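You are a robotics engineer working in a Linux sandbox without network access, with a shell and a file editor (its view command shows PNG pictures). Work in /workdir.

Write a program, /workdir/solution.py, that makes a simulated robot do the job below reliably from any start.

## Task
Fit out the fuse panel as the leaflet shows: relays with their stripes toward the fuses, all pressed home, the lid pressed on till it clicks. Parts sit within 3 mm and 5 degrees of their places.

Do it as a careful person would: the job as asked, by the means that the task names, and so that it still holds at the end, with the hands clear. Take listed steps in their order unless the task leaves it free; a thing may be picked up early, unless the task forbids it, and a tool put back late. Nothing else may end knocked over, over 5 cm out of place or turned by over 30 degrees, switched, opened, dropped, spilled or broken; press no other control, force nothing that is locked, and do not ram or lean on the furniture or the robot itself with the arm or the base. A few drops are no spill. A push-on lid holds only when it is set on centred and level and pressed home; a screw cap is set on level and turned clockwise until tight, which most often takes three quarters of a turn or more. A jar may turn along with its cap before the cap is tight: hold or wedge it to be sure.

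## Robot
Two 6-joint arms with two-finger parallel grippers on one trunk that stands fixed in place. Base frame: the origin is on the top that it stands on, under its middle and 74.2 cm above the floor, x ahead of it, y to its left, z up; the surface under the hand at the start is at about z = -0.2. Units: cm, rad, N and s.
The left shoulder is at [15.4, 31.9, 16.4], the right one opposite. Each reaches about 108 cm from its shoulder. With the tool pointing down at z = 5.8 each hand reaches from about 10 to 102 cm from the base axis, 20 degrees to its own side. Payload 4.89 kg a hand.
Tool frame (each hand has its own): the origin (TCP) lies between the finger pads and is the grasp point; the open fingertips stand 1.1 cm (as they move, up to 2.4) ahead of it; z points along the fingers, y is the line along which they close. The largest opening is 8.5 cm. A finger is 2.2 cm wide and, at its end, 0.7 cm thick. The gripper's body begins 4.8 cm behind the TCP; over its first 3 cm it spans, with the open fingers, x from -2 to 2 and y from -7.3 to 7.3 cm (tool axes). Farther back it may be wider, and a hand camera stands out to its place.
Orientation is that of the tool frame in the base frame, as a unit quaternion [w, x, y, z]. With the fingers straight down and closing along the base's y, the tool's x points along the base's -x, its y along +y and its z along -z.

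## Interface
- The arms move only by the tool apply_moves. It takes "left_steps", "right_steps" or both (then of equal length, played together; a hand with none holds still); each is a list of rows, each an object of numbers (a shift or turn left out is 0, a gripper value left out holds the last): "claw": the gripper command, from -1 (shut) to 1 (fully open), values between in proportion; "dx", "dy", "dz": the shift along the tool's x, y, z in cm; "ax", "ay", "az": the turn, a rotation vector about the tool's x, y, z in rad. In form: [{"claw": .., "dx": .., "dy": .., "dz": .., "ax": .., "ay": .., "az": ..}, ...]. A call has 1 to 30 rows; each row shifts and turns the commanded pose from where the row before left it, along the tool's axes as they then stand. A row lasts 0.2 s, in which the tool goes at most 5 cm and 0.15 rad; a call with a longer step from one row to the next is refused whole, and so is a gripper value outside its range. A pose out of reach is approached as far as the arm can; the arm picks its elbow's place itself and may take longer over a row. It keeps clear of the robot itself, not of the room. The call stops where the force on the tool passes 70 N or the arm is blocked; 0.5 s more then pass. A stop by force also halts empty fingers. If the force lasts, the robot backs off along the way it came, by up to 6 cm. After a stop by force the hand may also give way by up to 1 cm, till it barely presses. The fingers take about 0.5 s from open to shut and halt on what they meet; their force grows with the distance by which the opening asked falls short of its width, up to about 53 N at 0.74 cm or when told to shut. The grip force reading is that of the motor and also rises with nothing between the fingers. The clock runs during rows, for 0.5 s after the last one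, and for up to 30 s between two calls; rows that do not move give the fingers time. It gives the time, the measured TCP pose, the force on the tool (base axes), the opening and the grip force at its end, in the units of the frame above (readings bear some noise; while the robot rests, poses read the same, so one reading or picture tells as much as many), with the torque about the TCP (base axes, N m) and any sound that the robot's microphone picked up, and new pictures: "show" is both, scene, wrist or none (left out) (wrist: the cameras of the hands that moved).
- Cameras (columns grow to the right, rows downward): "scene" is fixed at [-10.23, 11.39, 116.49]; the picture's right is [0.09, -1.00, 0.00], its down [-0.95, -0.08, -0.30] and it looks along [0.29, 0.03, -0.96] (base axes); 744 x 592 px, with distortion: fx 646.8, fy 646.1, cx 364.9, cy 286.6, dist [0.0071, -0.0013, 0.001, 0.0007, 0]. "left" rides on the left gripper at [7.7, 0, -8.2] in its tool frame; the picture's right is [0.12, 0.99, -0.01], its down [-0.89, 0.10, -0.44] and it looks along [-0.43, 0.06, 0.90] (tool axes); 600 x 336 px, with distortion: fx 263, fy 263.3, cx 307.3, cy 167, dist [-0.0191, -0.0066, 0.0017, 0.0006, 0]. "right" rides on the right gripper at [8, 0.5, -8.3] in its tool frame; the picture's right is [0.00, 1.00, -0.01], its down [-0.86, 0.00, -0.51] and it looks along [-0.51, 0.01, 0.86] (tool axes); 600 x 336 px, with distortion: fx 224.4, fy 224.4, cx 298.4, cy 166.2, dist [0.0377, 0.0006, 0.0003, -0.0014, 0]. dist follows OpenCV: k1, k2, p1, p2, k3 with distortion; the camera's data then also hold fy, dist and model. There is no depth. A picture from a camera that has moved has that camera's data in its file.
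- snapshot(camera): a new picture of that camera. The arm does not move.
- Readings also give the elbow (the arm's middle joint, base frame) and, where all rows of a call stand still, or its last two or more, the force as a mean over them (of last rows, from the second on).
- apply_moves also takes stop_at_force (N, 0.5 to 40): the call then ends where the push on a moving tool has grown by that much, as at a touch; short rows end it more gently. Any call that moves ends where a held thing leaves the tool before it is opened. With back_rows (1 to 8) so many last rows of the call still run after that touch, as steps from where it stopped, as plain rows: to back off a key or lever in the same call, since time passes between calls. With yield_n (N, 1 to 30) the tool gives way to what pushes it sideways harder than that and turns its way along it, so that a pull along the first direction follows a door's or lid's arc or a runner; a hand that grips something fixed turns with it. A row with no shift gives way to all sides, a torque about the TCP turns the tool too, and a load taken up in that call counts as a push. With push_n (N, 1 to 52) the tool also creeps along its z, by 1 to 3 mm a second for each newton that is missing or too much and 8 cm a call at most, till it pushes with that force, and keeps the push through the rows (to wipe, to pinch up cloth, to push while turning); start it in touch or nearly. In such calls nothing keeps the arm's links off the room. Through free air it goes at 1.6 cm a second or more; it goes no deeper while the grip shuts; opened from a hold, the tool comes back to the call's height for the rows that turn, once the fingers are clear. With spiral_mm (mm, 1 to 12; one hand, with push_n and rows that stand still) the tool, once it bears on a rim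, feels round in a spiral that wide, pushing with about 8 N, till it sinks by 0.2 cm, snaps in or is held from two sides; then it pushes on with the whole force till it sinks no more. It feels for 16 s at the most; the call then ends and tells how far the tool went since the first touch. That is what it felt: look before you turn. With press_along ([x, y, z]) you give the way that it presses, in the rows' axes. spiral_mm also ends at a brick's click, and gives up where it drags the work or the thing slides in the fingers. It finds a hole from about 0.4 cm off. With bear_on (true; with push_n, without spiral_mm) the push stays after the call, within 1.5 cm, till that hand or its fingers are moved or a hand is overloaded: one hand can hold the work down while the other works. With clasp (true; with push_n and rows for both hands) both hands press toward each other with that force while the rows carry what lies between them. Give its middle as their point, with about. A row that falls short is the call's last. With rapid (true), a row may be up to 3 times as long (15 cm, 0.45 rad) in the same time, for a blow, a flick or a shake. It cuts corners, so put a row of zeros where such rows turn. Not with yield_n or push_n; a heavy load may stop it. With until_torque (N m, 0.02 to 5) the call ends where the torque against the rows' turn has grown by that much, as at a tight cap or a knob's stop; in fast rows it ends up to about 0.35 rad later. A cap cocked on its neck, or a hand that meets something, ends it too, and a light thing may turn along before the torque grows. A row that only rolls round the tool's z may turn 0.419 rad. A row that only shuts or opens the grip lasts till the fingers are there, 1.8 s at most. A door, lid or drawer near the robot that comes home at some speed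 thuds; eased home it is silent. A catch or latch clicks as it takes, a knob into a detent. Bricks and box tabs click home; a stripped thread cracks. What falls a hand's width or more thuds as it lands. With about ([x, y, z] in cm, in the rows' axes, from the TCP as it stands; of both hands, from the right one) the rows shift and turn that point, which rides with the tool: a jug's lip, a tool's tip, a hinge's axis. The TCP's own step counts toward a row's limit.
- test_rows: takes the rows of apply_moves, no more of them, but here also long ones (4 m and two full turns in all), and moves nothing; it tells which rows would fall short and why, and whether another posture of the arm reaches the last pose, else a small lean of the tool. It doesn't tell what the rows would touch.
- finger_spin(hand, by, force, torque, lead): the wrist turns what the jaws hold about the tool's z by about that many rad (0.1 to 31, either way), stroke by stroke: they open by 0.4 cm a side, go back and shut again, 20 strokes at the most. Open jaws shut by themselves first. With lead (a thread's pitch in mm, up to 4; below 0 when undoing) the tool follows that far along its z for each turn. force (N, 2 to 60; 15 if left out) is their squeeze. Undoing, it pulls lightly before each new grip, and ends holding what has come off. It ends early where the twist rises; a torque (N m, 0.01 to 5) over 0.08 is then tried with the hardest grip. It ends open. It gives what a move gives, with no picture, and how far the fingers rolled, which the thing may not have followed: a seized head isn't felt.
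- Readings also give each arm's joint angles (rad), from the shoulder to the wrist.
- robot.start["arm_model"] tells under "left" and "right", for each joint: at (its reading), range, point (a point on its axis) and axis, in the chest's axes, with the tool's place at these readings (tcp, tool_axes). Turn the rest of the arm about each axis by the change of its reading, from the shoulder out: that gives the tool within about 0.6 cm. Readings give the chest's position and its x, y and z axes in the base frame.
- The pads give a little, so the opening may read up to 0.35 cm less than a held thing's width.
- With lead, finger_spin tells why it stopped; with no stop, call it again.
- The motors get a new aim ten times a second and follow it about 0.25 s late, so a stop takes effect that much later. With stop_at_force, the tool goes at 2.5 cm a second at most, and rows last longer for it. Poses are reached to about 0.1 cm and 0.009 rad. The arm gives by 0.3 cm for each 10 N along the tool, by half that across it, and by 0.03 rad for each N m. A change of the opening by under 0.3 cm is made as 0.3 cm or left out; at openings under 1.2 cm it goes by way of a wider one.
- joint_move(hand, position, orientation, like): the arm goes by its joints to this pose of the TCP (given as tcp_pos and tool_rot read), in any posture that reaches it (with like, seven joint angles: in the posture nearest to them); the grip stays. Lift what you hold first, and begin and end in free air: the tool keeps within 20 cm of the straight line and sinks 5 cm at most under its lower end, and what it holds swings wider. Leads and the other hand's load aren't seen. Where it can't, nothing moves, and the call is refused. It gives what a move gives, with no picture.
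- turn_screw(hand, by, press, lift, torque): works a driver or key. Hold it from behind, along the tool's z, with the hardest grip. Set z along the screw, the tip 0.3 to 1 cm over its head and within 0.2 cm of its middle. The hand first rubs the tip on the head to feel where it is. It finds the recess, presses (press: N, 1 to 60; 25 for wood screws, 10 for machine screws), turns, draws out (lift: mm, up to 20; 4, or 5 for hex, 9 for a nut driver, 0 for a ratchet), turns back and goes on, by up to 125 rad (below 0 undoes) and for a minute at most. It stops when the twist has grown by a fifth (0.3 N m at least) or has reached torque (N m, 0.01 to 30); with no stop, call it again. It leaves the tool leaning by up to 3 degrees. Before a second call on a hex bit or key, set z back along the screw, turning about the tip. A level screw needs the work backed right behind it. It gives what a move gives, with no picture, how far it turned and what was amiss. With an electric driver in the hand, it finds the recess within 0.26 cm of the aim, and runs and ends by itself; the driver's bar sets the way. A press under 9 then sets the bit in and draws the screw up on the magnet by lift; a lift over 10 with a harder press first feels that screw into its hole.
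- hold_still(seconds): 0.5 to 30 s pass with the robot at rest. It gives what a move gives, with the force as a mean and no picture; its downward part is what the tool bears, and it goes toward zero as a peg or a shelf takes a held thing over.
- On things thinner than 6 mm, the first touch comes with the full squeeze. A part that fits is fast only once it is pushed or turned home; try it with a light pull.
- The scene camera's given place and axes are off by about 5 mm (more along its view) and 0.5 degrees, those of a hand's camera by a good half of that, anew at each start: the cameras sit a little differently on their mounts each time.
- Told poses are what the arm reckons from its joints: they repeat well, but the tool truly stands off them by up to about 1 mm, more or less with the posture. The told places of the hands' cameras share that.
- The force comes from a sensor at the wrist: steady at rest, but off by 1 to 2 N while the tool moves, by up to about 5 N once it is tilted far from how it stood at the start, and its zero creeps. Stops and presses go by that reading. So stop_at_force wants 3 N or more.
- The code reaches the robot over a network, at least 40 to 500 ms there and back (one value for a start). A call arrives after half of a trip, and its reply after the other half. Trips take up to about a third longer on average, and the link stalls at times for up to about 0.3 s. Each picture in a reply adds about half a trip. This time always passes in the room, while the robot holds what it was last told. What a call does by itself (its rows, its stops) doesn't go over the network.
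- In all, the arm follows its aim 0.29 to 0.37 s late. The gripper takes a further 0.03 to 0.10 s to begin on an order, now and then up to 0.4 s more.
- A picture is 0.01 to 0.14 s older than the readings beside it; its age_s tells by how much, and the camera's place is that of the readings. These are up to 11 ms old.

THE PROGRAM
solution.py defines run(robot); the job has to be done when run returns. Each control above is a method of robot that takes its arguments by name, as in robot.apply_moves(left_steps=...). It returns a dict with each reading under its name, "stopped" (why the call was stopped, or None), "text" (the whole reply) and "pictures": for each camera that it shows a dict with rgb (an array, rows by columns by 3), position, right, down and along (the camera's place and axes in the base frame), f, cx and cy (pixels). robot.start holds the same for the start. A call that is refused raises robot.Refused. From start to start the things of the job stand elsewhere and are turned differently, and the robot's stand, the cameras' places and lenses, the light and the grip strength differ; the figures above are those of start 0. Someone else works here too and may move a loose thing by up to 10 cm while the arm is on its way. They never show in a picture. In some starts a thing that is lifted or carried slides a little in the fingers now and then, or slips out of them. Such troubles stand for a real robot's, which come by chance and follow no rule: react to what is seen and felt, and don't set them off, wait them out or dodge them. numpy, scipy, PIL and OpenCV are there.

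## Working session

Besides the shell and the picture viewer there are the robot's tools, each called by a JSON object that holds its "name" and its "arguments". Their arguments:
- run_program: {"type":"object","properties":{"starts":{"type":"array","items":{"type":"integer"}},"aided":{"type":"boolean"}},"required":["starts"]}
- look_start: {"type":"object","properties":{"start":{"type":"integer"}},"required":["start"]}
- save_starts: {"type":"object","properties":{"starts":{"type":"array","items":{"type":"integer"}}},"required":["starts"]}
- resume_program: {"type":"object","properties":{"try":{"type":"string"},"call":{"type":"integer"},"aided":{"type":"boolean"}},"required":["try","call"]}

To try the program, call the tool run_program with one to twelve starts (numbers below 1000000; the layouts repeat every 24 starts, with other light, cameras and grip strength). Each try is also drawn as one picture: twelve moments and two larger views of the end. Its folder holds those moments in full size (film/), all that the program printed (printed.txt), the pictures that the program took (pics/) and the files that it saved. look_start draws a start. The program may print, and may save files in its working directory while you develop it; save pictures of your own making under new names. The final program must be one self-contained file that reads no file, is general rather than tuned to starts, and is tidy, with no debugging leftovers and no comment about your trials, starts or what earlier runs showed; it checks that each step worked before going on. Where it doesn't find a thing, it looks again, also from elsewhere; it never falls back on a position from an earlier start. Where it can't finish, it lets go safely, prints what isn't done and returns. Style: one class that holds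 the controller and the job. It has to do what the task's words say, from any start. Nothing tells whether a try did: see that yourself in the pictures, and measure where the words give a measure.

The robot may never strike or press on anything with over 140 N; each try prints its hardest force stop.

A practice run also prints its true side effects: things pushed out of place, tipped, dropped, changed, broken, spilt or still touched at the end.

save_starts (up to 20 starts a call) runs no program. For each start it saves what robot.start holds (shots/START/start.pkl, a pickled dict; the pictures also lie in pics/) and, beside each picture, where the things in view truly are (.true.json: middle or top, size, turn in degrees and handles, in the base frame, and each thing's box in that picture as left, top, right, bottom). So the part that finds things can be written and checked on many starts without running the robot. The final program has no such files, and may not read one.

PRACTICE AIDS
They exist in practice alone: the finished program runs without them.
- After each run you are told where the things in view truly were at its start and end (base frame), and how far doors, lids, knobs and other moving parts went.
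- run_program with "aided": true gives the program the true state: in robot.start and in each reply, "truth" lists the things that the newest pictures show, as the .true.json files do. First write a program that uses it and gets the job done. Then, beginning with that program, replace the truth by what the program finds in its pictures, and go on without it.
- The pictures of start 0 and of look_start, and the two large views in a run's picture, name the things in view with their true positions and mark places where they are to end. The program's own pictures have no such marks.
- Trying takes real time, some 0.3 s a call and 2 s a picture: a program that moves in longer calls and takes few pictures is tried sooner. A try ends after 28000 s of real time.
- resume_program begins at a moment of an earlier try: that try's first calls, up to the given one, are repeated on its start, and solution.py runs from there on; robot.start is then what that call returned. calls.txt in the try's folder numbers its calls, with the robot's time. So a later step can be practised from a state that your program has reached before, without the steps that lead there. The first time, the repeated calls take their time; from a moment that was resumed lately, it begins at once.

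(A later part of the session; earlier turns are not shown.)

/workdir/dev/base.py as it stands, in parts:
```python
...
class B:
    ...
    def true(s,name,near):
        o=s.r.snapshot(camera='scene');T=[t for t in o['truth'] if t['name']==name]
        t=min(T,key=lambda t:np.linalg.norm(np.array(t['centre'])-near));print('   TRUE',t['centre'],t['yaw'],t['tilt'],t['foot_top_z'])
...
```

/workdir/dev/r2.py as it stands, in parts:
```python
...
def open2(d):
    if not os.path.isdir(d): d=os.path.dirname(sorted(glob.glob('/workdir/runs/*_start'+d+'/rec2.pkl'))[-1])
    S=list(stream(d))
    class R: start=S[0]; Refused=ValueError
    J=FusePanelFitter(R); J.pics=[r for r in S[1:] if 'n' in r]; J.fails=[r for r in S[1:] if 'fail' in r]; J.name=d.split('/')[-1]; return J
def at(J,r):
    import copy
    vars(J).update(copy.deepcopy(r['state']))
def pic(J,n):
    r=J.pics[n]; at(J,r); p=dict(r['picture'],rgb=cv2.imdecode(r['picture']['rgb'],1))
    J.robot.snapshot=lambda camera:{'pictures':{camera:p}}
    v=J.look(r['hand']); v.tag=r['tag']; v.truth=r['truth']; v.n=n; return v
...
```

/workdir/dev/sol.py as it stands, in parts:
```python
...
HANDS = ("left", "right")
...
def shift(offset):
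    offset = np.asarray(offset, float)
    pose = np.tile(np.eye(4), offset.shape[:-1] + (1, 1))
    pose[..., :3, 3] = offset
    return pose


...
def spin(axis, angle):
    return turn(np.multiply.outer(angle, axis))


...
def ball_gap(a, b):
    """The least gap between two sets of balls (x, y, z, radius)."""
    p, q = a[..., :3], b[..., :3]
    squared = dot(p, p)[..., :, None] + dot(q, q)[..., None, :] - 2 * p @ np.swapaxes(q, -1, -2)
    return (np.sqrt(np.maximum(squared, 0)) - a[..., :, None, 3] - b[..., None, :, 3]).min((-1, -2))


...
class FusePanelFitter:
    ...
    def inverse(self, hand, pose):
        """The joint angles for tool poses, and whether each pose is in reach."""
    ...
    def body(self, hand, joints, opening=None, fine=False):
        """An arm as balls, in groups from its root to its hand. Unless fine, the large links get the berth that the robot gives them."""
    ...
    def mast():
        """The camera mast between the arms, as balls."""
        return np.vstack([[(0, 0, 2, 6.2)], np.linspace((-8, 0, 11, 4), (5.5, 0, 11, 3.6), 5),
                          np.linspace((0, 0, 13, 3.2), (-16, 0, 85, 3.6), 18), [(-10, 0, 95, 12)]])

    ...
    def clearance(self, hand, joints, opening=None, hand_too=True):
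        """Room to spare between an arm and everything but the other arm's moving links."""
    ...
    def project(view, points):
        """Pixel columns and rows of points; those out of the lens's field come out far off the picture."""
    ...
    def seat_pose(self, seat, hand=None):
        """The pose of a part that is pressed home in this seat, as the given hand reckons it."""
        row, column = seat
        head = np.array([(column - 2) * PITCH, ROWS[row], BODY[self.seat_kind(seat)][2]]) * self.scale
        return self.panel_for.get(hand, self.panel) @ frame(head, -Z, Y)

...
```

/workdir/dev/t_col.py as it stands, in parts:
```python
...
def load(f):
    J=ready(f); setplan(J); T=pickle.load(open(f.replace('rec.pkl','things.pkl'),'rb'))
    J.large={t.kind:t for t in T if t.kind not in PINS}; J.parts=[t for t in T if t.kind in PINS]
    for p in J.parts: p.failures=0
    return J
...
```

View /workdir/tmp/a.png

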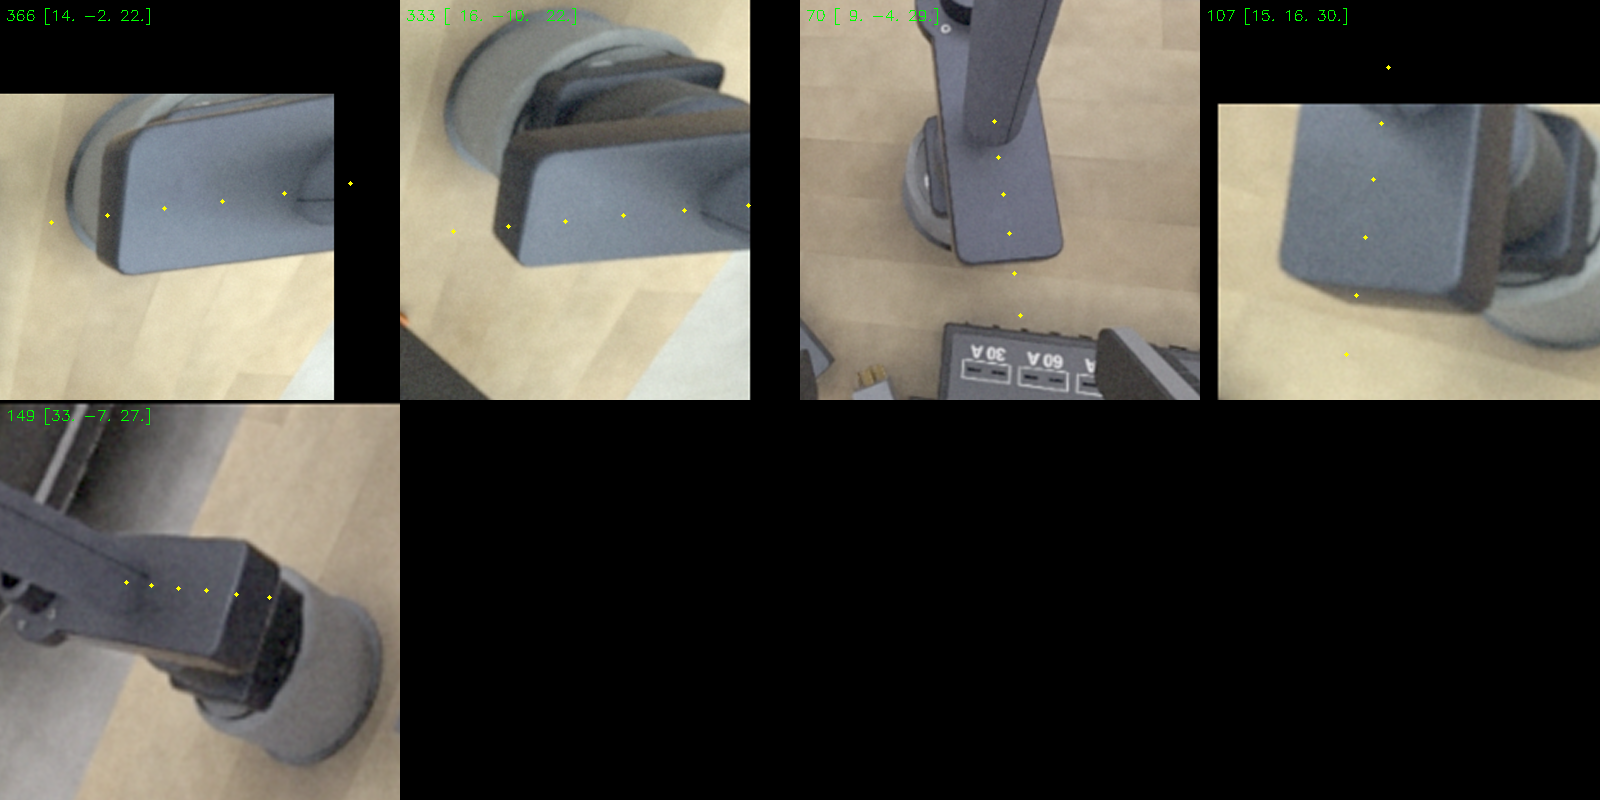

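```bash
cd /workdir; python3 - <<'E'
import sys,time; sys.path.insert(0,'/workdir/dev')
from r2 import *
np.set_printoptions(precision=2,suppress=True,linewidth=200)
J=open2('64'); pt=np.array([4,0,10.])
O={366:[(133,132),(118,276)],333:[(133,152),(118,267)],70:[(158,266),(266,258)],149:[(249,141),(217,258)]}
V={n:pic(J,n) for n in O}; P={}
for n,v in V.items():
    k=norm(v.told[:3,3]-pt)/12; c=J.project(v,pt); P[n]=(np.array(O[n])-200)/k+c
def res(x):
    out=[]
    for n,v in V.items():
        q=J.project(v,x.reshape(2,3)); out.append(min([(q-P[n]).ravel(),(q[::-1]-P[n]).ravel()],key=norm))
    return np.concatenate(out)
r=least_squares(res,[7,2.5,12,7,-2.5,12]); print(r.x,np.abs(r.fun).max())
f=[f for f in J.fails if 'cannot bring' in f['fail']][:2]
for f in f:
    at(J,f); h=[h for h in HANDS if J.held[h]][0]; p=J.held[h]
    G=J.seat_pose((2,4),h)@spin(Z,[0,np.pi])@inv(p.grip)
    for g in G:
        q,ok=J.inverse(h,g@shift(np.outer((0,-3,-7),Z))); print(h,g[:3,3],ok,J.clearance(h,q,p.width,False),ball_gap(J.body(h,q,p.width).all,J.mast()))
import json
L=[]
for s in range(24):
    for fn in glob.glob('/workdir/shots/%d/pics/*scene*.true.json'%s)[:1]:
        T=json.load(open(fn)); T=T if isinstance(T,list) else T.get('things',T)
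        L+=[(s,t['centre'][:2],t['yaw']) for t in T if t['name']=='fuse panel']
print(L)
E
cat runs/017_start0/printed.txt | head -20; sed -n 25,45p dev/probe.py | cut -c1-220
```

```text
[ 7.24  2.46 10.75  7.19 -2.64 10.45] 2.3086701195248054
left [13.77 -0.95  6.83] [ True  True  True] [-2.33 -0.44  1.52] [-1.33  0.56  2.52]
left [13.77 -0.96  6.83] [ True  True  True] [-2.33 -0.44  1.52] [-1.33  0.56  2.52]
right [13.71 -0.97  6.77] [ True  True  True] [-2.41 -0.53  1.44] [-1.41  0.47  2.44]
right [13.73 -0.87  6.77] [ True  True  True] [-2.39 -0.52  1.45] [-1.39  0.48  2.45]
[]
right [11. 40. 30.  2.  0.  0.  4. 12.  0.] 21
right [25. 40. 30.  0.  1.  0.  1. 13.  0.] 44
left [14. 40. 30.  0.  2.  0.  0. 10.  0.] 62
left [29. 40. 30.  0.  0.  0.  2.  8.  0.] 83
            if not len(P): continue
            ok = gaps(h, Q[:, 2]).min(1) > 4.5
            for p, d, q, k in zip(P[ok], D[ok], Q[ok], g[ok].argmin(1)):
                if count[k] >= want[k] or gaps(h, np.linspace(q0, q[2], 25)).min() < 4.2: continue
                poses = [J.aim[h], *J.forward(h, np.linspace(q0, q[2], 7)[1:])[0], *(shift(np.outer(np.linspace(8.4, 0, 25)[1:], d)) @ p)]
                try: r = robot.test_rows(**{h + '_steps': J.rows_through(poses)})
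                except robot.Refused as e: continue
                count[k] += 1; out.append(dict(h=h, k=k, poses=np.array(poses), other=J.joints(o), w=J.opening(h), text=r['text']))
        print(h, count, int(time.time() - t0))
    pickle.dump((dict(robot.start), out), open('probe.pkl', 'wb'))
```

```bash
cd /workdir && wc -l src/*.py && cat src/00_head.py src/05_math.py src/10_body.py
```

```text
   58 src/00_head.py
   84 src/05_math.py
  135 src/10_body.py
  263 src/20_motion.py
  108 src/30_camera.py
  117 src/40_panel.py
   52 src/45_leaflet.py
  271 src/50_things.py
  122 src/55_survey.py
  210 src/60_grasp.py
   99 src/70_pass.py
  164 src/80_job.py
 1683 total
"""Fit out the fuse panel as its leaflet shows.

One hand picks a part up as it lies, the other takes it over by its head and plugs it in.
Lengths are in cm, angles in rad, forces in N; poses are 4 x 4 matrices in the base frame.
"""
from itertools import product
from types import SimpleNamespace as Item

import cv2
import numpy as np
from numpy.linalg import inv, norm
from scipy.optimize import least_squares, linear_sum_assignment
from scipy.spatial.transform import Rotation

X, Y, Z = np.eye(3)
HANDS = ("left", "right")
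OTHER = {"left": "right", "right": "left"}
INWARD = {"left": -1, "right": 1}
ROW_KEYS = ("dx", "dy", "dz", "ax", "ay", "az")
STILL = {"dx": 0.0}
WIDEST = 8.5
STANDOFF = 7.0
STIFFNESS = 33.0
CELL = 0.4

# Joint limits, narrowed so that the arm keeps away from its singular postures.
JOINT_LOW = np.array([-1.7, -1.3, 0.35, -1.0, 0.35, -2.95])
JOINT_HIGH = np.array([2.6, 1.6, 2.75, 4.6, 2.7, 2.95])
JOINT_COST = np.array([2.0, 2.0, 1.5, 1.0, 1.0, 1.0])

# The kit at scale 1. A part's frame has its origin on the head, z along the pins, x along the
# row and y away from a relay's stripe. The panel's frame lies on its top, y toward the relays.
PITCH = 3.8
ROWS = (4.2, -0.4, -4.4)
PANEL_HEIGHT = 4.0
LEDGE_HEIGHT = 2.6
OUTLINE = {"relay": (3.12, 3.12), "fuse": (3.165, 1.165)}
BODY = {"relay": (2.8, 2.8, 2.53), "fuse": (2.92, 0.89, 2.16), "lid": (5.6, 1.6, 2.0),
        "fuse holder": (21.0, 10.0, 2.0), "relay holder": (22.6, 5.2, 2.0)}
BELOW_BODY = {"relay": (1.8, 2.0, 1.17), "fuse": (2.5, 0.2, 1.27), "lid": (20.85, 14.25, 4.8)}
PINS = {"relay": ((0, -0.85, Y), (-0.84, 0, Y), (0.84, 0, Y), (0, 0.85, X)), "fuse": ((-0.82, 0, X), (0.82, 0, X))}
PIN_WIDTH = {"relay": 0.63, "fuse": 0.82}
SEATS = [(row, column) for row in range(3) for column in range(5)]

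# The strokes printed on a relay's head, as two ends and a thickness: stripe, switch symbol, "12 V".
RELAY_PRINT = ((-0.95, -0.97, 0.95, -0.97, 0.43), (-0.9, -0.4, -0.35, -0.4, 0.02), (0.9, -0.4, 0.3, -0.4, 0.02),
               (0.3, -0.4, -0.3, 0, 0.02), (0.7, 0.35, 0.7, 0.95, 0.14), (0.05, 0.37, 0.4, 0.37, 0.12),
               (0.4, 0.4, 0.08, 0.8, 0.12), (0.1, 0.92, 0.38, 0.92, 0.1), (-0.62, 0.35, -0.4, 0.95, 0.1),
               (-0.62, 0.35, -0.86, 0.95, 0.1))

# The leaflet leans back. Its drawings, in sheet widths from the middle of its foot: middle, half
# size and tilt. The last two show the finished panel, aslant and from above.
LEAFLET_SLOPE = 1.04
LEAFLET_HEIGHT = 0.71
DRAWINGS = np.array([(-0.356, 0.481, 0.090, 0.055, -0.16), (-0.116, 0.440, 0.092, 0.058, -0.16),
                     (0.123, 0.447, 0.090, 0.056, -0.16), (0.362, 0.447, 0.090, 0.056, -0.16),
                     (-0.356, 0.130, 0.093, 0.066, -0.16), (-0.060, 0.157, 0.138, 0.090, -0.16),
                     (0.301, 0.141, 0.135, 0.093, 0.0)])


def unit(v):
    v = np.asarray(v, float)
    return v / (norm(v, axis=-1, keepdims=True) + 1e-12)


def dot(a, b):
    return np.sum(a * b, axis=-1)


def ramp(value, low, high):
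    return np.clip((value - low) / (high - low), 0, 1)


def grid(*axes):
    """All combinations of the given values, one in each row."""
    return np.stack(np.meshgrid(*axes, indexing="ij"), -1).reshape(-1, len(axes)).astype(float)


def shift(offset):
    offset = np.asarray(offset, float)
    pose = np.tile(np.eye(4), offset.shape[:-1] + (1, 1))
    pose[..., :3, 3] = offset
    return pose


def turn(vector):
    vector = np.asarray(vector, float)
    pose = shift(np.zeros_like(vector))
    pose[..., :3, :3] = Rotation.from_rotvec(vector.reshape(-1, 3)).as_matrix().reshape(vector.shape + (3,))
    return pose


def spin(axis, angle):
    return turn(np.multiply.outer(angle, axis))


def frame(origin, z, y):
    """The pose with this z axis whose y axis is nearest to the one given."""
    origin, z, y = np.broadcast_arrays(origin, unit(z), y)
    x = unit(np.cross(y, z))
    pose = shift(origin)
    pose[..., :3, :3] = np.stack([x, np.cross(z, x), z], -1)
    return pose


def carry(pose, points):
    """Points (k x 3) of a frame, seen from outside it."""
    return np.asarray(points) @ np.swapaxes(pose[..., :3, :3], -1, -2) + pose[..., None, :3, 3]


def step_between(a, b):
    """The shift and the rotation vector that lead from pose a to pose b, in the axes of a."""
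    step = inv(a) @ b
    return step[:3, 3], Rotation.from_matrix(step[:3, :3]).as_rotvec()


def box(pose, middle, size):
    return pose @ shift(middle), np.asarray(size, float) / 2


def box_distance(points, boxes):
    """The signed distance of each point from the nearest box."""
    nearest = np.full(points.shape[:-1], np.inf)
    for pose, half in boxes:
        beyond = np.abs((points - pose[:3, 3]) @ pose[:3, :3]) - half
        nearest = np.minimum(nearest, norm(np.maximum(beyond, 0), axis=-1) + np.minimum(beyond.max(-1), 0))
    return nearest


def ball_gap(a, b):
    """The least gap between two sets of balls (x, y, z, radius)."""
    p, q = a[..., :3], b[..., :3]
    squared = dot(p, p)[..., :, None] + dot(q, q)[..., None, :] - 2 * p @ np.swapaxes(q, -1, -2)
    return (np.sqrt(np.maximum(squared, 0)) - a[..., :, None, 3] - b[..., None, :, 3]).min((-1, -2))


def carry_balls(pose, balls):
    centres = carry(pose, balls[:, :3])
    return np.concatenate([centres, np.broadcast_to(balls[:, 3:], centres.shape[:-1] + (1,))], -1)


CUBE_TURNS = turn(Rotation.create_group("O").as_rotvec())


class FusePanelFitter:
    """The controller of both arms and the job. A step that does not work out raises RuntimeError."""

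    def __init__(self, robot):
        self.robot = robot
        self.reply = robot.start
        self.random = np.random.default_rng(0)
        self.aim = {hand: self.tool(hand) for hand in HANDS}
        self.mounts = {hand: [inv(self.tool(hand)) @ self.told_pose(robot.start["pictures"][hand])] for hand in HANDS}
        self.lens = {hand: np.eye(4) for hand in HANDS}
        self.rays = {}
        self.white = {}
        self.wood = {}
        self.held = {hand: None for hand in HANDS}
        self.way_out = {}
        self.clicks = 0
        self.setbacks = 0
        self.scale = 0.96
        self.table = 0.0
        self.headroom = 30.0
        self.panel = None
        self.panel_for = {}
        self.leaflet = None
        self.large = {}
        self.parts = []
        self.lost_at = None
        self.plan = {}
        self.seated = {}
        self.lid_on = False

    # ------------------------------------------------------------------ the robot's shape

    def tool(self, hand):
        pose = shift(self.reply[hand + "_tcp_pos"])
        pose[:3, :3] = Rotation.from_quat(np.roll(self.reply[hand + "_tool_rot"], -1)).as_matrix()
        return pose

    def joints(self, hand):
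        return np.delete(self.reply[hand + "_joint angles"], 2)

    def opening(self, hand):
        return float(np.clip(self.reply[hand + "_gripper_width"], 0, WIDEST))

    @staticmethod
    def tip(opening):
        """How far the fingertips stand ahead of the TCP; the fingers swing on links."""
        return np.sqrt(5.715 ** 2 - (opening / 2 - 0.55) ** 2) - 3.285

    def shoulder(self, hand):
        return np.add(self.robot.start["arm_model"][hand]["point"][0], self.robot.start["chest position"])

    def forward(self, hand, joints):
        """The tool's pose and the corners of the arm's links at these joint angles."""
        side = INWARD[hand]
        pan, lift, elbow, pitch, yaw, roll = np.moveaxis(np.asarray(joints)[..., None], -2, 0)
        out = np.cos(pan) * X + side * np.sin(pan) * Y
        across = side * np.cross(Z, out)
        root = self.shoulder(hand) + 0 * out
        knee = root + 42.5 * (np.sin(lift) * out + np.cos(lift) * Z)
        wrist = knee + 39.2 * (np.sin(lift + elbow) * out + np.cos(lift + elbow) * Z)
        slope = lift + elbow - pitch
        link = np.cos(slope) * out - np.sin(slope) * Z
        z = np.cos(yaw) * across - np.sin(yaw) * (np.cos(slope) * Z + np.sin(slope) * out)
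        x = -np.cos(roll) * link - side * np.sin(roll) * np.cross(z, link)
        bend = wrist + 13.4 * across
        hub = bend + 10 * link
        corners = [root - 11 * Z, root, root + 14 * across, knee + 14 * across, knee, wrist, wrist - 1.5 * across,
                   bend, bend - 2 * link, hub, hub - 2 * z, hub + 9 * z]
        return frame(hub + 24.2 * z, z, np.cross(z, x)), np.stack(corners, -2)

    def inverse(self, hand, pose):
        """The joint angles for tool poses, and whether each pose is in reach."""
        side = INWARD[hand]
        x, z = pose[..., :3, 0], pose[..., :3, 2]
        hub = pose[..., :3, 3] - 24.2 * z - self.shoulder(hand)
        radius = norm(hub[..., :2], axis=-1)
        pan = side * np.arctan2(hub[..., 1], hub[..., 0]) - np.arcsin(13.4 / np.maximum(radius, 13.4))
        out = np.multiply.outer(np.cos(pan), X) + side * np.multiply.outer(np.sin(pan), Y)
        yaw = np.arccos(np.clip(side * dot(z, np.cross(Z, out)), -1, 1))
        slope = np.arctan2(-dot(z, out), -z[..., 2])
        link = np.cos(slope)[..., None] * out - np.multiply.outer(np.sin(slope), Z)
        ahead, above = dot(hub - 10 * link, out), (hub - 10 * link)[..., 2]
        elbow = np.arccos(np.clip((ahead ** 2 + above ** 2 - 42.5 ** 2 - 39.2 ** 2) / (2 * 42.5 * 39.2), -1, 1))
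        lift = np.arctan2(ahead, above) - np.arctan2(39.2 * np.sin(elbow), 42.5 + 39.2 * np.cos(elbow))
        pitch = (lift + elbow - slope + 1.3) % (2 * np.pi) - 1.3
        roll = np.arctan2(-side * dot(np.cross(z, link), x), -dot(link, x))
        joints = np.stack([pan, lift, elbow, pitch, yaw, roll], -1)
        return joints, (radius > 17) & np.all((joints > JOINT_LOW) & (joints < JOINT_HIGH), -1)

    def hand_balls(self, opening, fine=False):
        """The gripper and its camera as balls in the tool frame; fine ones follow the fingers closely."""
        tip, jaw, palm = self.tip(opening), opening / 2, 4.2 if fine else 5
        balls = [(0, 0, -13, palm), (0, 0, -10.6, palm), (0, 0, -7.5, 2.9), (8.5, 0, -9.4, 2.7), (5.3, 0, -10.5, 1.3)]
        knuckle = np.array([0, 5.3, -6.3 - 0.28 * opening, 1.6])
        finger = [(0, 2.2, -7.8, 2.4), *np.linspace((0, jaw + 2, tip - 5.3, 1.5), knuckle, 4 if fine else 3)]
        if fine:
            finger += [(x, jaw + y, tip - 0.15, 0.15) for x in np.linspace(-0.95, 0.95, 7) for y in (0.15, 0.6)]
            finger += [(x, jaw + y, tip - z, 0.35) for x in np.linspace(-0.78, 0.78, 4)
                       for y, first in ((0.37, 0.55), (1.05, 1.15)) for z in np.arange(first, 3.8, 0.6)]
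            finger += [(x, jaw + 0.8, tip - 4.4, 0.8) for x in (-1.2, 0, 1.2)]
            finger += [(x, jaw / 2 + 1, tip / 2 - 6, 0.9) for x in (-1.1, 1.1)]
        else:
            finger += [(0, jaw + 0.6, tip - 0.9, 1.3), (0, jaw + 0.7, tip - 2.5, 1.4), (0, jaw + 0.8, tip - 4.6, 2)]
        return np.vstack([balls, finger, np.multiply(finger, (1, -1, 1, 1))])

    def body(self, hand, joints, opening=None, fine=False):
        """An arm as balls, in groups from its root to its hand. Unless fine, the large links get the berth that the robot gives them."""
        tool, corners = self.forward(hand, joints)

        def link(first, count, *radii):
            share = np.linspace(0, 1, count)[:, None]
            centres = corners[..., first, None, :] * (1 - share) + corners[..., first + 1, None, :] * share
            radius = np.interp(share, np.linspace(0, 1, len(radii)), radii) + 1.5 * (first < 6 and not fine)
            return np.concatenate([centres, np.broadcast_to(radius, centres.shape[:-1] + (1,))], -1)

        groups = Item(root=np.concatenate([link(0, 3, 7.8, 6.8), link(1, 3, 6.8, 7.5), link(2, 9, 6.5, 5, 5, 5, 6.5)], -2),
                      forearm=np.concatenate([link(3, 3, 7.5, 6.5), link(4, 9, 6, 4.6, 4.4, 4.4, 4.6)], -2),
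                      knuckle=link(6, 4, 4.8),
                      wrist=np.concatenate([link(8, 4, 4.8), link(10, 4, 4.8, 4.2)], -2),
                      hand=carry_balls(tool, self.hand_balls(self.opening(hand) if opening is None else opening, fine)))
        groups.all = np.concatenate(list(vars(groups).values()), -2)
        groups.tool, groups.hub = tool, corners[..., 9, :]
        return groups

    @staticmethod
    def mast():
        """The camera mast between the arms, as balls."""
        return np.vstack([[(0, 0, 2, 6.2)], np.linspace((-8, 0, 11, 4), (5.5, 0, 11, 3.6), 5),
                          np.linspace((0, 0, 13, 3.2), (-16, 0, 85, 3.6), 18), [(-10, 0, 95, 12)]])

    def posts(self, hand):
        """The parts of the robot that cannot give way to an arm."""
        return np.vstack([self.mast(), [(*(self.shoulder(OTHER[hand]) - drop * Z), 9.3 - 0.05 * drop) for drop in (0, 6, 11)]])
```

```bash
cd /workdir && cat src/55_survey.py src/80_job.py
```

```text
    # ------------------------------------------------------------------ keeping track of the bench

    def stray(self, spread):
        """A small level offset, so that a second look or try differs from the first."""
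        return self.random.uniform(-spread, spread, 3) * (1, 1, 0)

    def find_landmarks(self):
        """Find the panel and the leaflet from high up."""
        view = self.look_at(26 * X + self.stray(3), Z, 48, down=X, loyalty=30)
        self.panel = self.find_panel(view)
        if self.panel is None:
            raise RuntimeError("the panel is not in sight")
        view = self.look_at((55, 0, 10) + self.stray(3), (-0.8, 0, 1), 48, [view.hand], X, loyalty=30)
        self.leaflet = self.find_leaflet(view)
        if self.leaflet is None:
            raise RuntimeError("the leaflet is not in sight")
        self.headroom = 7.5
        return view

    def study_leaflet(self, hand):
        _, up, facing, _ = self.leaflet.pose[:3].T
        target = carry(self.leaflet.pose, [np.multiply((0.2, 0.14, 0), self.leaflet.size[0]) + self.stray(0.7)])[0]
        self.read_leaflet(self.look_at(target, facing, 21, [hand], unit(up * (1, 1, 0)), loyalty=20))

    def survey(self):
        """Look over the whole bench and note everything on it."""
        right, back, _, middle = self.panel[:3].T
        views = []
        for hand in HANDS:
            side = INWARD[hand]
            stations = [(middle + side * u * right + v * back - 4 * Z, Z - 0.35 * np.sign(v) * back, back)
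                        for u, v in ((10, 2), (13, 15), (40, 17), (42, -6), (13, -16))]
            for target, toward, down in stations + [((10, 26 * side, 0), (0.3, -0.3 * side, 1), X)]:
                views.append(self.look_at(target + self.stray(2), toward + self.stray(0.1), 31, [hand], down, loyalty=10))
        self.large = {}
        for kind in ("lid", "fuse holder", "relay holder"):
            self.note_large(kind, views)
        self.note_parts(views, middle, 99)

    def look_round(self, point, direction, distance, count):
        """Pictures of a point from several sides."""
        sides = carry(spin(Z, np.arctan2(direction[1], direction[0]) + 2 * np.pi * np.arange(count) / count), [(0.45, 0, 1)])
        views = [self.look_at(point, sides[0, 0], distance)]
        return views + [self.look_at(point, side, distance, [views[0].hand]) for side in sides[1:, 0]]

    def note_large(self, kind, views):
        for view in views:
            self.appraise(view, self.fixtures(self.large.get(kind)))
        thing = self.find_large(kind, views)
        if thing:
            self.large[kind] = thing
        return thing

    def note_parts(self, views, centre, radius):
        """Bring the list of loose parts up to date; tells those that the views show."""
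        for view in views:
            self.appraise(view, self.fixtures())
        found, kept = self.find_parts(views, centre, radius), []
        for old in self.parts:
            place = self.middle(old)
            same = [new for new in found if norm(self.middle(new) - place) < 1.8]
            for new in same:
                new.failures = old.failures
            watched = norm(place - centre) < radius - 1 and self.nearest_views(views, place, 1)
            gone = watched and (norm(place - centre) < 1 or self.chart(views, place) < 0.4)
            kept += [old] * (not same and not gone)
        self.parts = kept + found
        return found

    def part_for(self, seat, near):
        """The loose part for a seat, or None. The real colours lie a little off the printed ones, all the same way."""
        tint, glare = grid(np.linspace(-0.35, 0.35, 15), np.linspace(-0.3, 0.4, 8)).T
        seats = [seat] + [other for other in SEATS if other not in self.seated and other != seat]

        def misfit(part, place):
            return np.minimum(self.colour_gap(part.colour, self.plan[place], tint, glare), 3) ** 2 + 9 * (part.kind != self.seat_kind(place))

        costs = np.full((len(tint), len(seats), len(self.parts) + len(seats)), 6.0)
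        for (i, place), (j, part) in product(enumerate(seats), enumerate(self.parts)):
            doubt = 2 * ramp(-part.quality, -0.58, -0.42) * (1 + part.failures)
            costs[:, i, j] = misfit(part, place) + doubt + (i == 0) * (0.1 * (norm(self.middle(part) - near) > 4) + 0.06 * min(part.failures, 3))
        pairings = [linear_sum_assignment(cost) for cost in costs]
        totals = [cost[pairs].sum() for cost, pairs in zip(costs, pairings)] + tint ** 2 + glare ** 2
        totals += sum(misfit(part, place) for place, part in self.seated.items())
        choice = pairings[totals.argmin()][1][0]
        return self.parts[choice] if choice < len(self.parts) else None

    def locate(self, seat):
        """The part for a seat, just seen from close by."""
        place, surveyed = self.panel[:3, 3], False
        for _ in range(8):
            part = self.part_for(seat, place)
            if part:
                place = self.middle(part)
                seen = self.note_parts(self.look_round(place, part.pose[:3, 2] + self.stray(0.2 + part.failures), 19, 2), place, 8)
                part = self.part_for(seat, place)
                if any(part is new for new in seen) and norm(self.middle(part) - place) < 4:
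                    return part
                self.lost_at = place
            elif self.lost_at is not None:
                place, self.lost_at = np.append(self.lost_at[:2], self.table), None
                self.note_parts(self.look_round(place, self.stray(1), 30, 3), place, 22)
            elif not surveyed:
                self.survey()
                surveyed = True
        raise RuntimeError("the part is not to be found")

    def locate_lid(self):
        """The lid, just seen from close by."""
        for _ in range(4):
            if "lid" not in self.large and self.lost_at is None:
                self.survey()
                self.lost_at = self.panel[:3, 3]
            place = self.middle(self.large.pop("lid")) if "lid" in self.large else self.lost_at
            place, self.lost_at = np.append(place[:2], self.table + 5), None
            lid = self.find_lid(self.look_round(place, self.stray(1), 30, 4), place)
            if lid:
                self.large["lid"] = lid
                if norm((self.middle(lid) - place)[:2]) < 6:
                    return lid
        raise RuntimeError("the lid is not to be found")

    # ------------------------------------------------------------------ pressing home

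    def hover(self, hand, homes):
        """Bring what a hand holds over the handiest of the poses in which it may end; tells which."""
        thing = self.held[hand]
        choice = self.best_reach(hand, homes @ inv(thing.grip), np.zeros(len(homes)), thing.width, [self.leaflet_box(0.3)])
        if choice.hand is None:
            raise RuntimeError(f"the {hand} hand cannot bring the {thing.kind} to its place")
        self.travel(hand, shift(STANDOFF * Z) @ choice.goal, onward=choice.goal)
        return choice.goal @ thing.grip

    def feel_in(self, hand, home, engagement):
        """Lower what a hand holds, feel for the way in and push; tells whether it went in."""
        goal, clicks = home @ inv(self.held[hand].grip), self.clicks
        if self.creep(hand, shift((engagement + 0.3) * Z) @ goal) > 0.6:
            return False
        caught = self.play(hand, [STILL] * 3, push_n=12, spiral_mm=4, press_along=(-self.tool(hand)[2, :3]).tolist())
        self.aim[hand] = self.tool(hand)
        entered = bool(caught) or (self.tool(hand) - goal)[2, 3] < engagement / 2
        if entered and self.clicks == clicks:
            self.push(hand, 36, goal[2, 3] - 0.4)
        return self.clicks > clicks or (entered and self.is_held_in(hand))

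    def press_on(self, hand, home, engagement):
        """Press on the head of what is not quite home with the shut fingertips; tells whether it is home then."""
        goal, clicks = home @ shift(-self.tip(0) * Z), self.clicks
        goal = max(goal @ spin(Z, (0, np.pi)), key=lambda pose: pose[:3, 0] @ self.aim[hand][:3, 0])
        self.line(hand, shift(3 * Z) @ goal, opening=0)
        if 0 < self.creep(hand, shift(-0.6 * Z) @ goal) < engagement + 0.8 and self.clicks == clicks:
            self.push(hand, 62, goal[2, 3] - 0.5)
        proud = (self.tool(hand) - goal)[2, 3]
        self.back_out(hand)
        return self.clicks > clicks or abs(proud) < 0.12

    def plug_in(self, hand, seat):
        part, clicks = self.held[hand], self.clicks
        homes = self.seat_pose(seat, hand) @ spin(Z, [0] if part.kind == "relay" else [0, np.pi])
        engagement = BELOW_BODY[part.kind][2] * self.scale
        for attempt in range(2):
            self.hover(hand, homes)
            slid, turned = map(norm, step_between(part.grip, self.measure_grip(hand, [self.look(hand)])))
            if attempt or slid > 0.3 or turned > 0.13:
                side_view = self.look_at((self.tool(hand) @ part.grip)[:3, 3], (-0.8, INWARD[hand], 0.6), 17, [OTHER[hand]])
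                part.grip = self.measure_grip(hand, [side_view, self.look(hand)])
            if not self.by_head(part.grip):
                raise RuntimeError(f"the {part.kind} does not sit right in the fingers")
            home = self.hover(hand, homes)
            if self.feel_in(hand, home, engagement):
                break
            self.back_out(hand)
        else:
            raise RuntimeError(f"the {part.kind} does not go into its socket")
        self.release(hand, 0.9)
        self.lost_at = home[:3, 3]
        self.back_out(hand)
        if self.clicks == clicks and not self.press_on(hand, home, engagement):
            raise RuntimeError(f"the {part.kind} did not go home")
        part.pose, self.seated[seat] = home, part

    # ------------------------------------------------------------------ the job

    def fit_seat(self, seat):
        """Find the part for a seat, get it by its head and plug it in."""
        for _ in range(4):
            part = self.locate(seat)
            choice = self.plan_grasp(part)
            part.failures += 1
            if choice.hand is None or (choice.cost > 6 and part.failures % 3 == 0):
                self.shove_clear(part)
                continue
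            hand = self.pick_up(part, choice)
            if self.by_head(self.held[hand].grip):
                return self.plug_in(hand, seat)
            if self.passable(self.held[hand]):
                return self.plug_in(self.hand_over(hand), seat)
            self.set_down(hand)
        raise RuntimeError("there is no good hold on the part")

    def check_seats(self):
        """Look at the fitted parts side by side. Two that turn out to be mixed up are taken out again."""
        view, seats = self.look_at(self.panel[:3, 3], Z, 26, down=self.panel[:3, 1], loyalty=20), list(self.seated)
        self.appraise(view, [])
        seen = [self.colour_at([view], self.seat_pose(seat)[:3, 3]) for seat in seats]
        for colour in seen:
            colour.light = colour.tone[0] - self.wood[view.hand][0]
        gaps = np.array([[self.colour_gap(colour, self.plan[seat]) ** 2 for seat in seats] for colour in seen])
        gains = np.add.outer(gaps.diagonal(), gaps.diagonal()) - gaps - gaps.T
        if gains.max() > 0.7:
            pair = [self.seated.pop(seats[i]) for i in divmod(gains.argmax(), len(seats))]
            pair[0].colour, pair[1].colour = pair[1].colour, pair[0].colour
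            self.parts += pair
            for part in pair:
                self.set_down(self.pick_up(part, self.plan_grasp(part)))

    def fit_lid(self):
        lid = self.locate_lid()
        hand, clicks = self.pick_up(lid, self.plan_grasp(lid)), self.clicks
        engagement = (PANEL_HEIGHT - LEDGE_HEIGHT) * self.scale
        height = (BELOW_BODY["lid"][2] + BODY["lid"][2]) * self.scale - engagement
        home = self.hover(hand, self.panel_for[hand] @ frame(height * Z, -Z, Y) @ spin(Z, (0, np.pi)))
        if not self.feel_in(hand, home, engagement):
            raise RuntimeError("the lid does not go on")
        self.large["lid"] = self.release(hand, 1.5)
        self.back_out(hand)
        if self.clicks == clicks and not self.press_on(hand, home, engagement):
            raise RuntimeError("the lid did not click")
        self.lid_on = True

    def recover(self):
        """After a setback: get the hands into free air and empty."""
        for hand in HANDS:
            self.back_out(hand)
        for hand in HANDS:
            if self.held[hand]:
                self.set_down(hand)

    def insist(self, tries, step, *arguments):
        """Try a step until it works; tells whether it did."""
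        for _ in range(tries):
            try:
                self.recover()
                step(*arguments)
                return True
            except (RuntimeError, self.robot.Refused) as setback:
                print(f"{step.__name__}{list(arguments)}: {setback}")
                self.aim = {hand: self.tool(hand) for hand in HANDS}
                self.setbacks += 1
        return False

    def get_bearings(self):
        """Find the panel and the leaflet, calibrate both cameras on them, and look over the bench."""
        for hand in HANDS:
            self.line(hand, shift(max(38 - self.aim[hand][2, 3], 0) * Z * (self.panel is None)) @ self.aim[hand])
        wide = self.find_landmarks()
        for hand in (wide.hand, OTHER[wide.hand]):
            self.study_panel(hand)
            wide.pose = wide.told @ self.lens[wide.hand]
            self.leaflet = self.find_leaflet(wide) or self.leaflet
            self.study_leaflet(hand)
        self.survey()

    def stand_clear(self):
        over_panel = np.insert(self.panel[:3, 3] + np.outer((0, 12), Z), 3, 15, 1)
        if not all([self.make_room(hand, over_panel, 5) for hand in HANDS]):
            raise RuntimeError("an arm finds no way to stand aside")

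    def work(self):
        """The leaflet's steps in their order: the relays, the middle row, the front row, the lid."""
        if self.insist(4, self.get_bearings):
            for row, _ in product(range(3), range(3)):
                empty = [seat for seat in SEATS if seat[0] <= row and seat not in self.seated]
                if sum(self.insist(4, self.fit_seat, seat) for seat in empty if self.setbacks < 40):
                    self.insist(2, self.check_seats)
            if len(self.seated) == len(SEATS):
                self.insist(6, self.fit_lid)
            self.insist(3, self.stand_clear)
        missing = [f"the {self.seat_kind(seat)} in row {seat[0] + 1}, place {seat[1] + 1}" for seat in SEATS if seat not in self.seated]
        missing += ["the lid"] * (not self.lid_on)
        print("Not done: " + "; ".join(missing) if missing else "The panel is fitted out and its lid is on.")


def run(robot):
    FusePanelFitter(robot).work()
```

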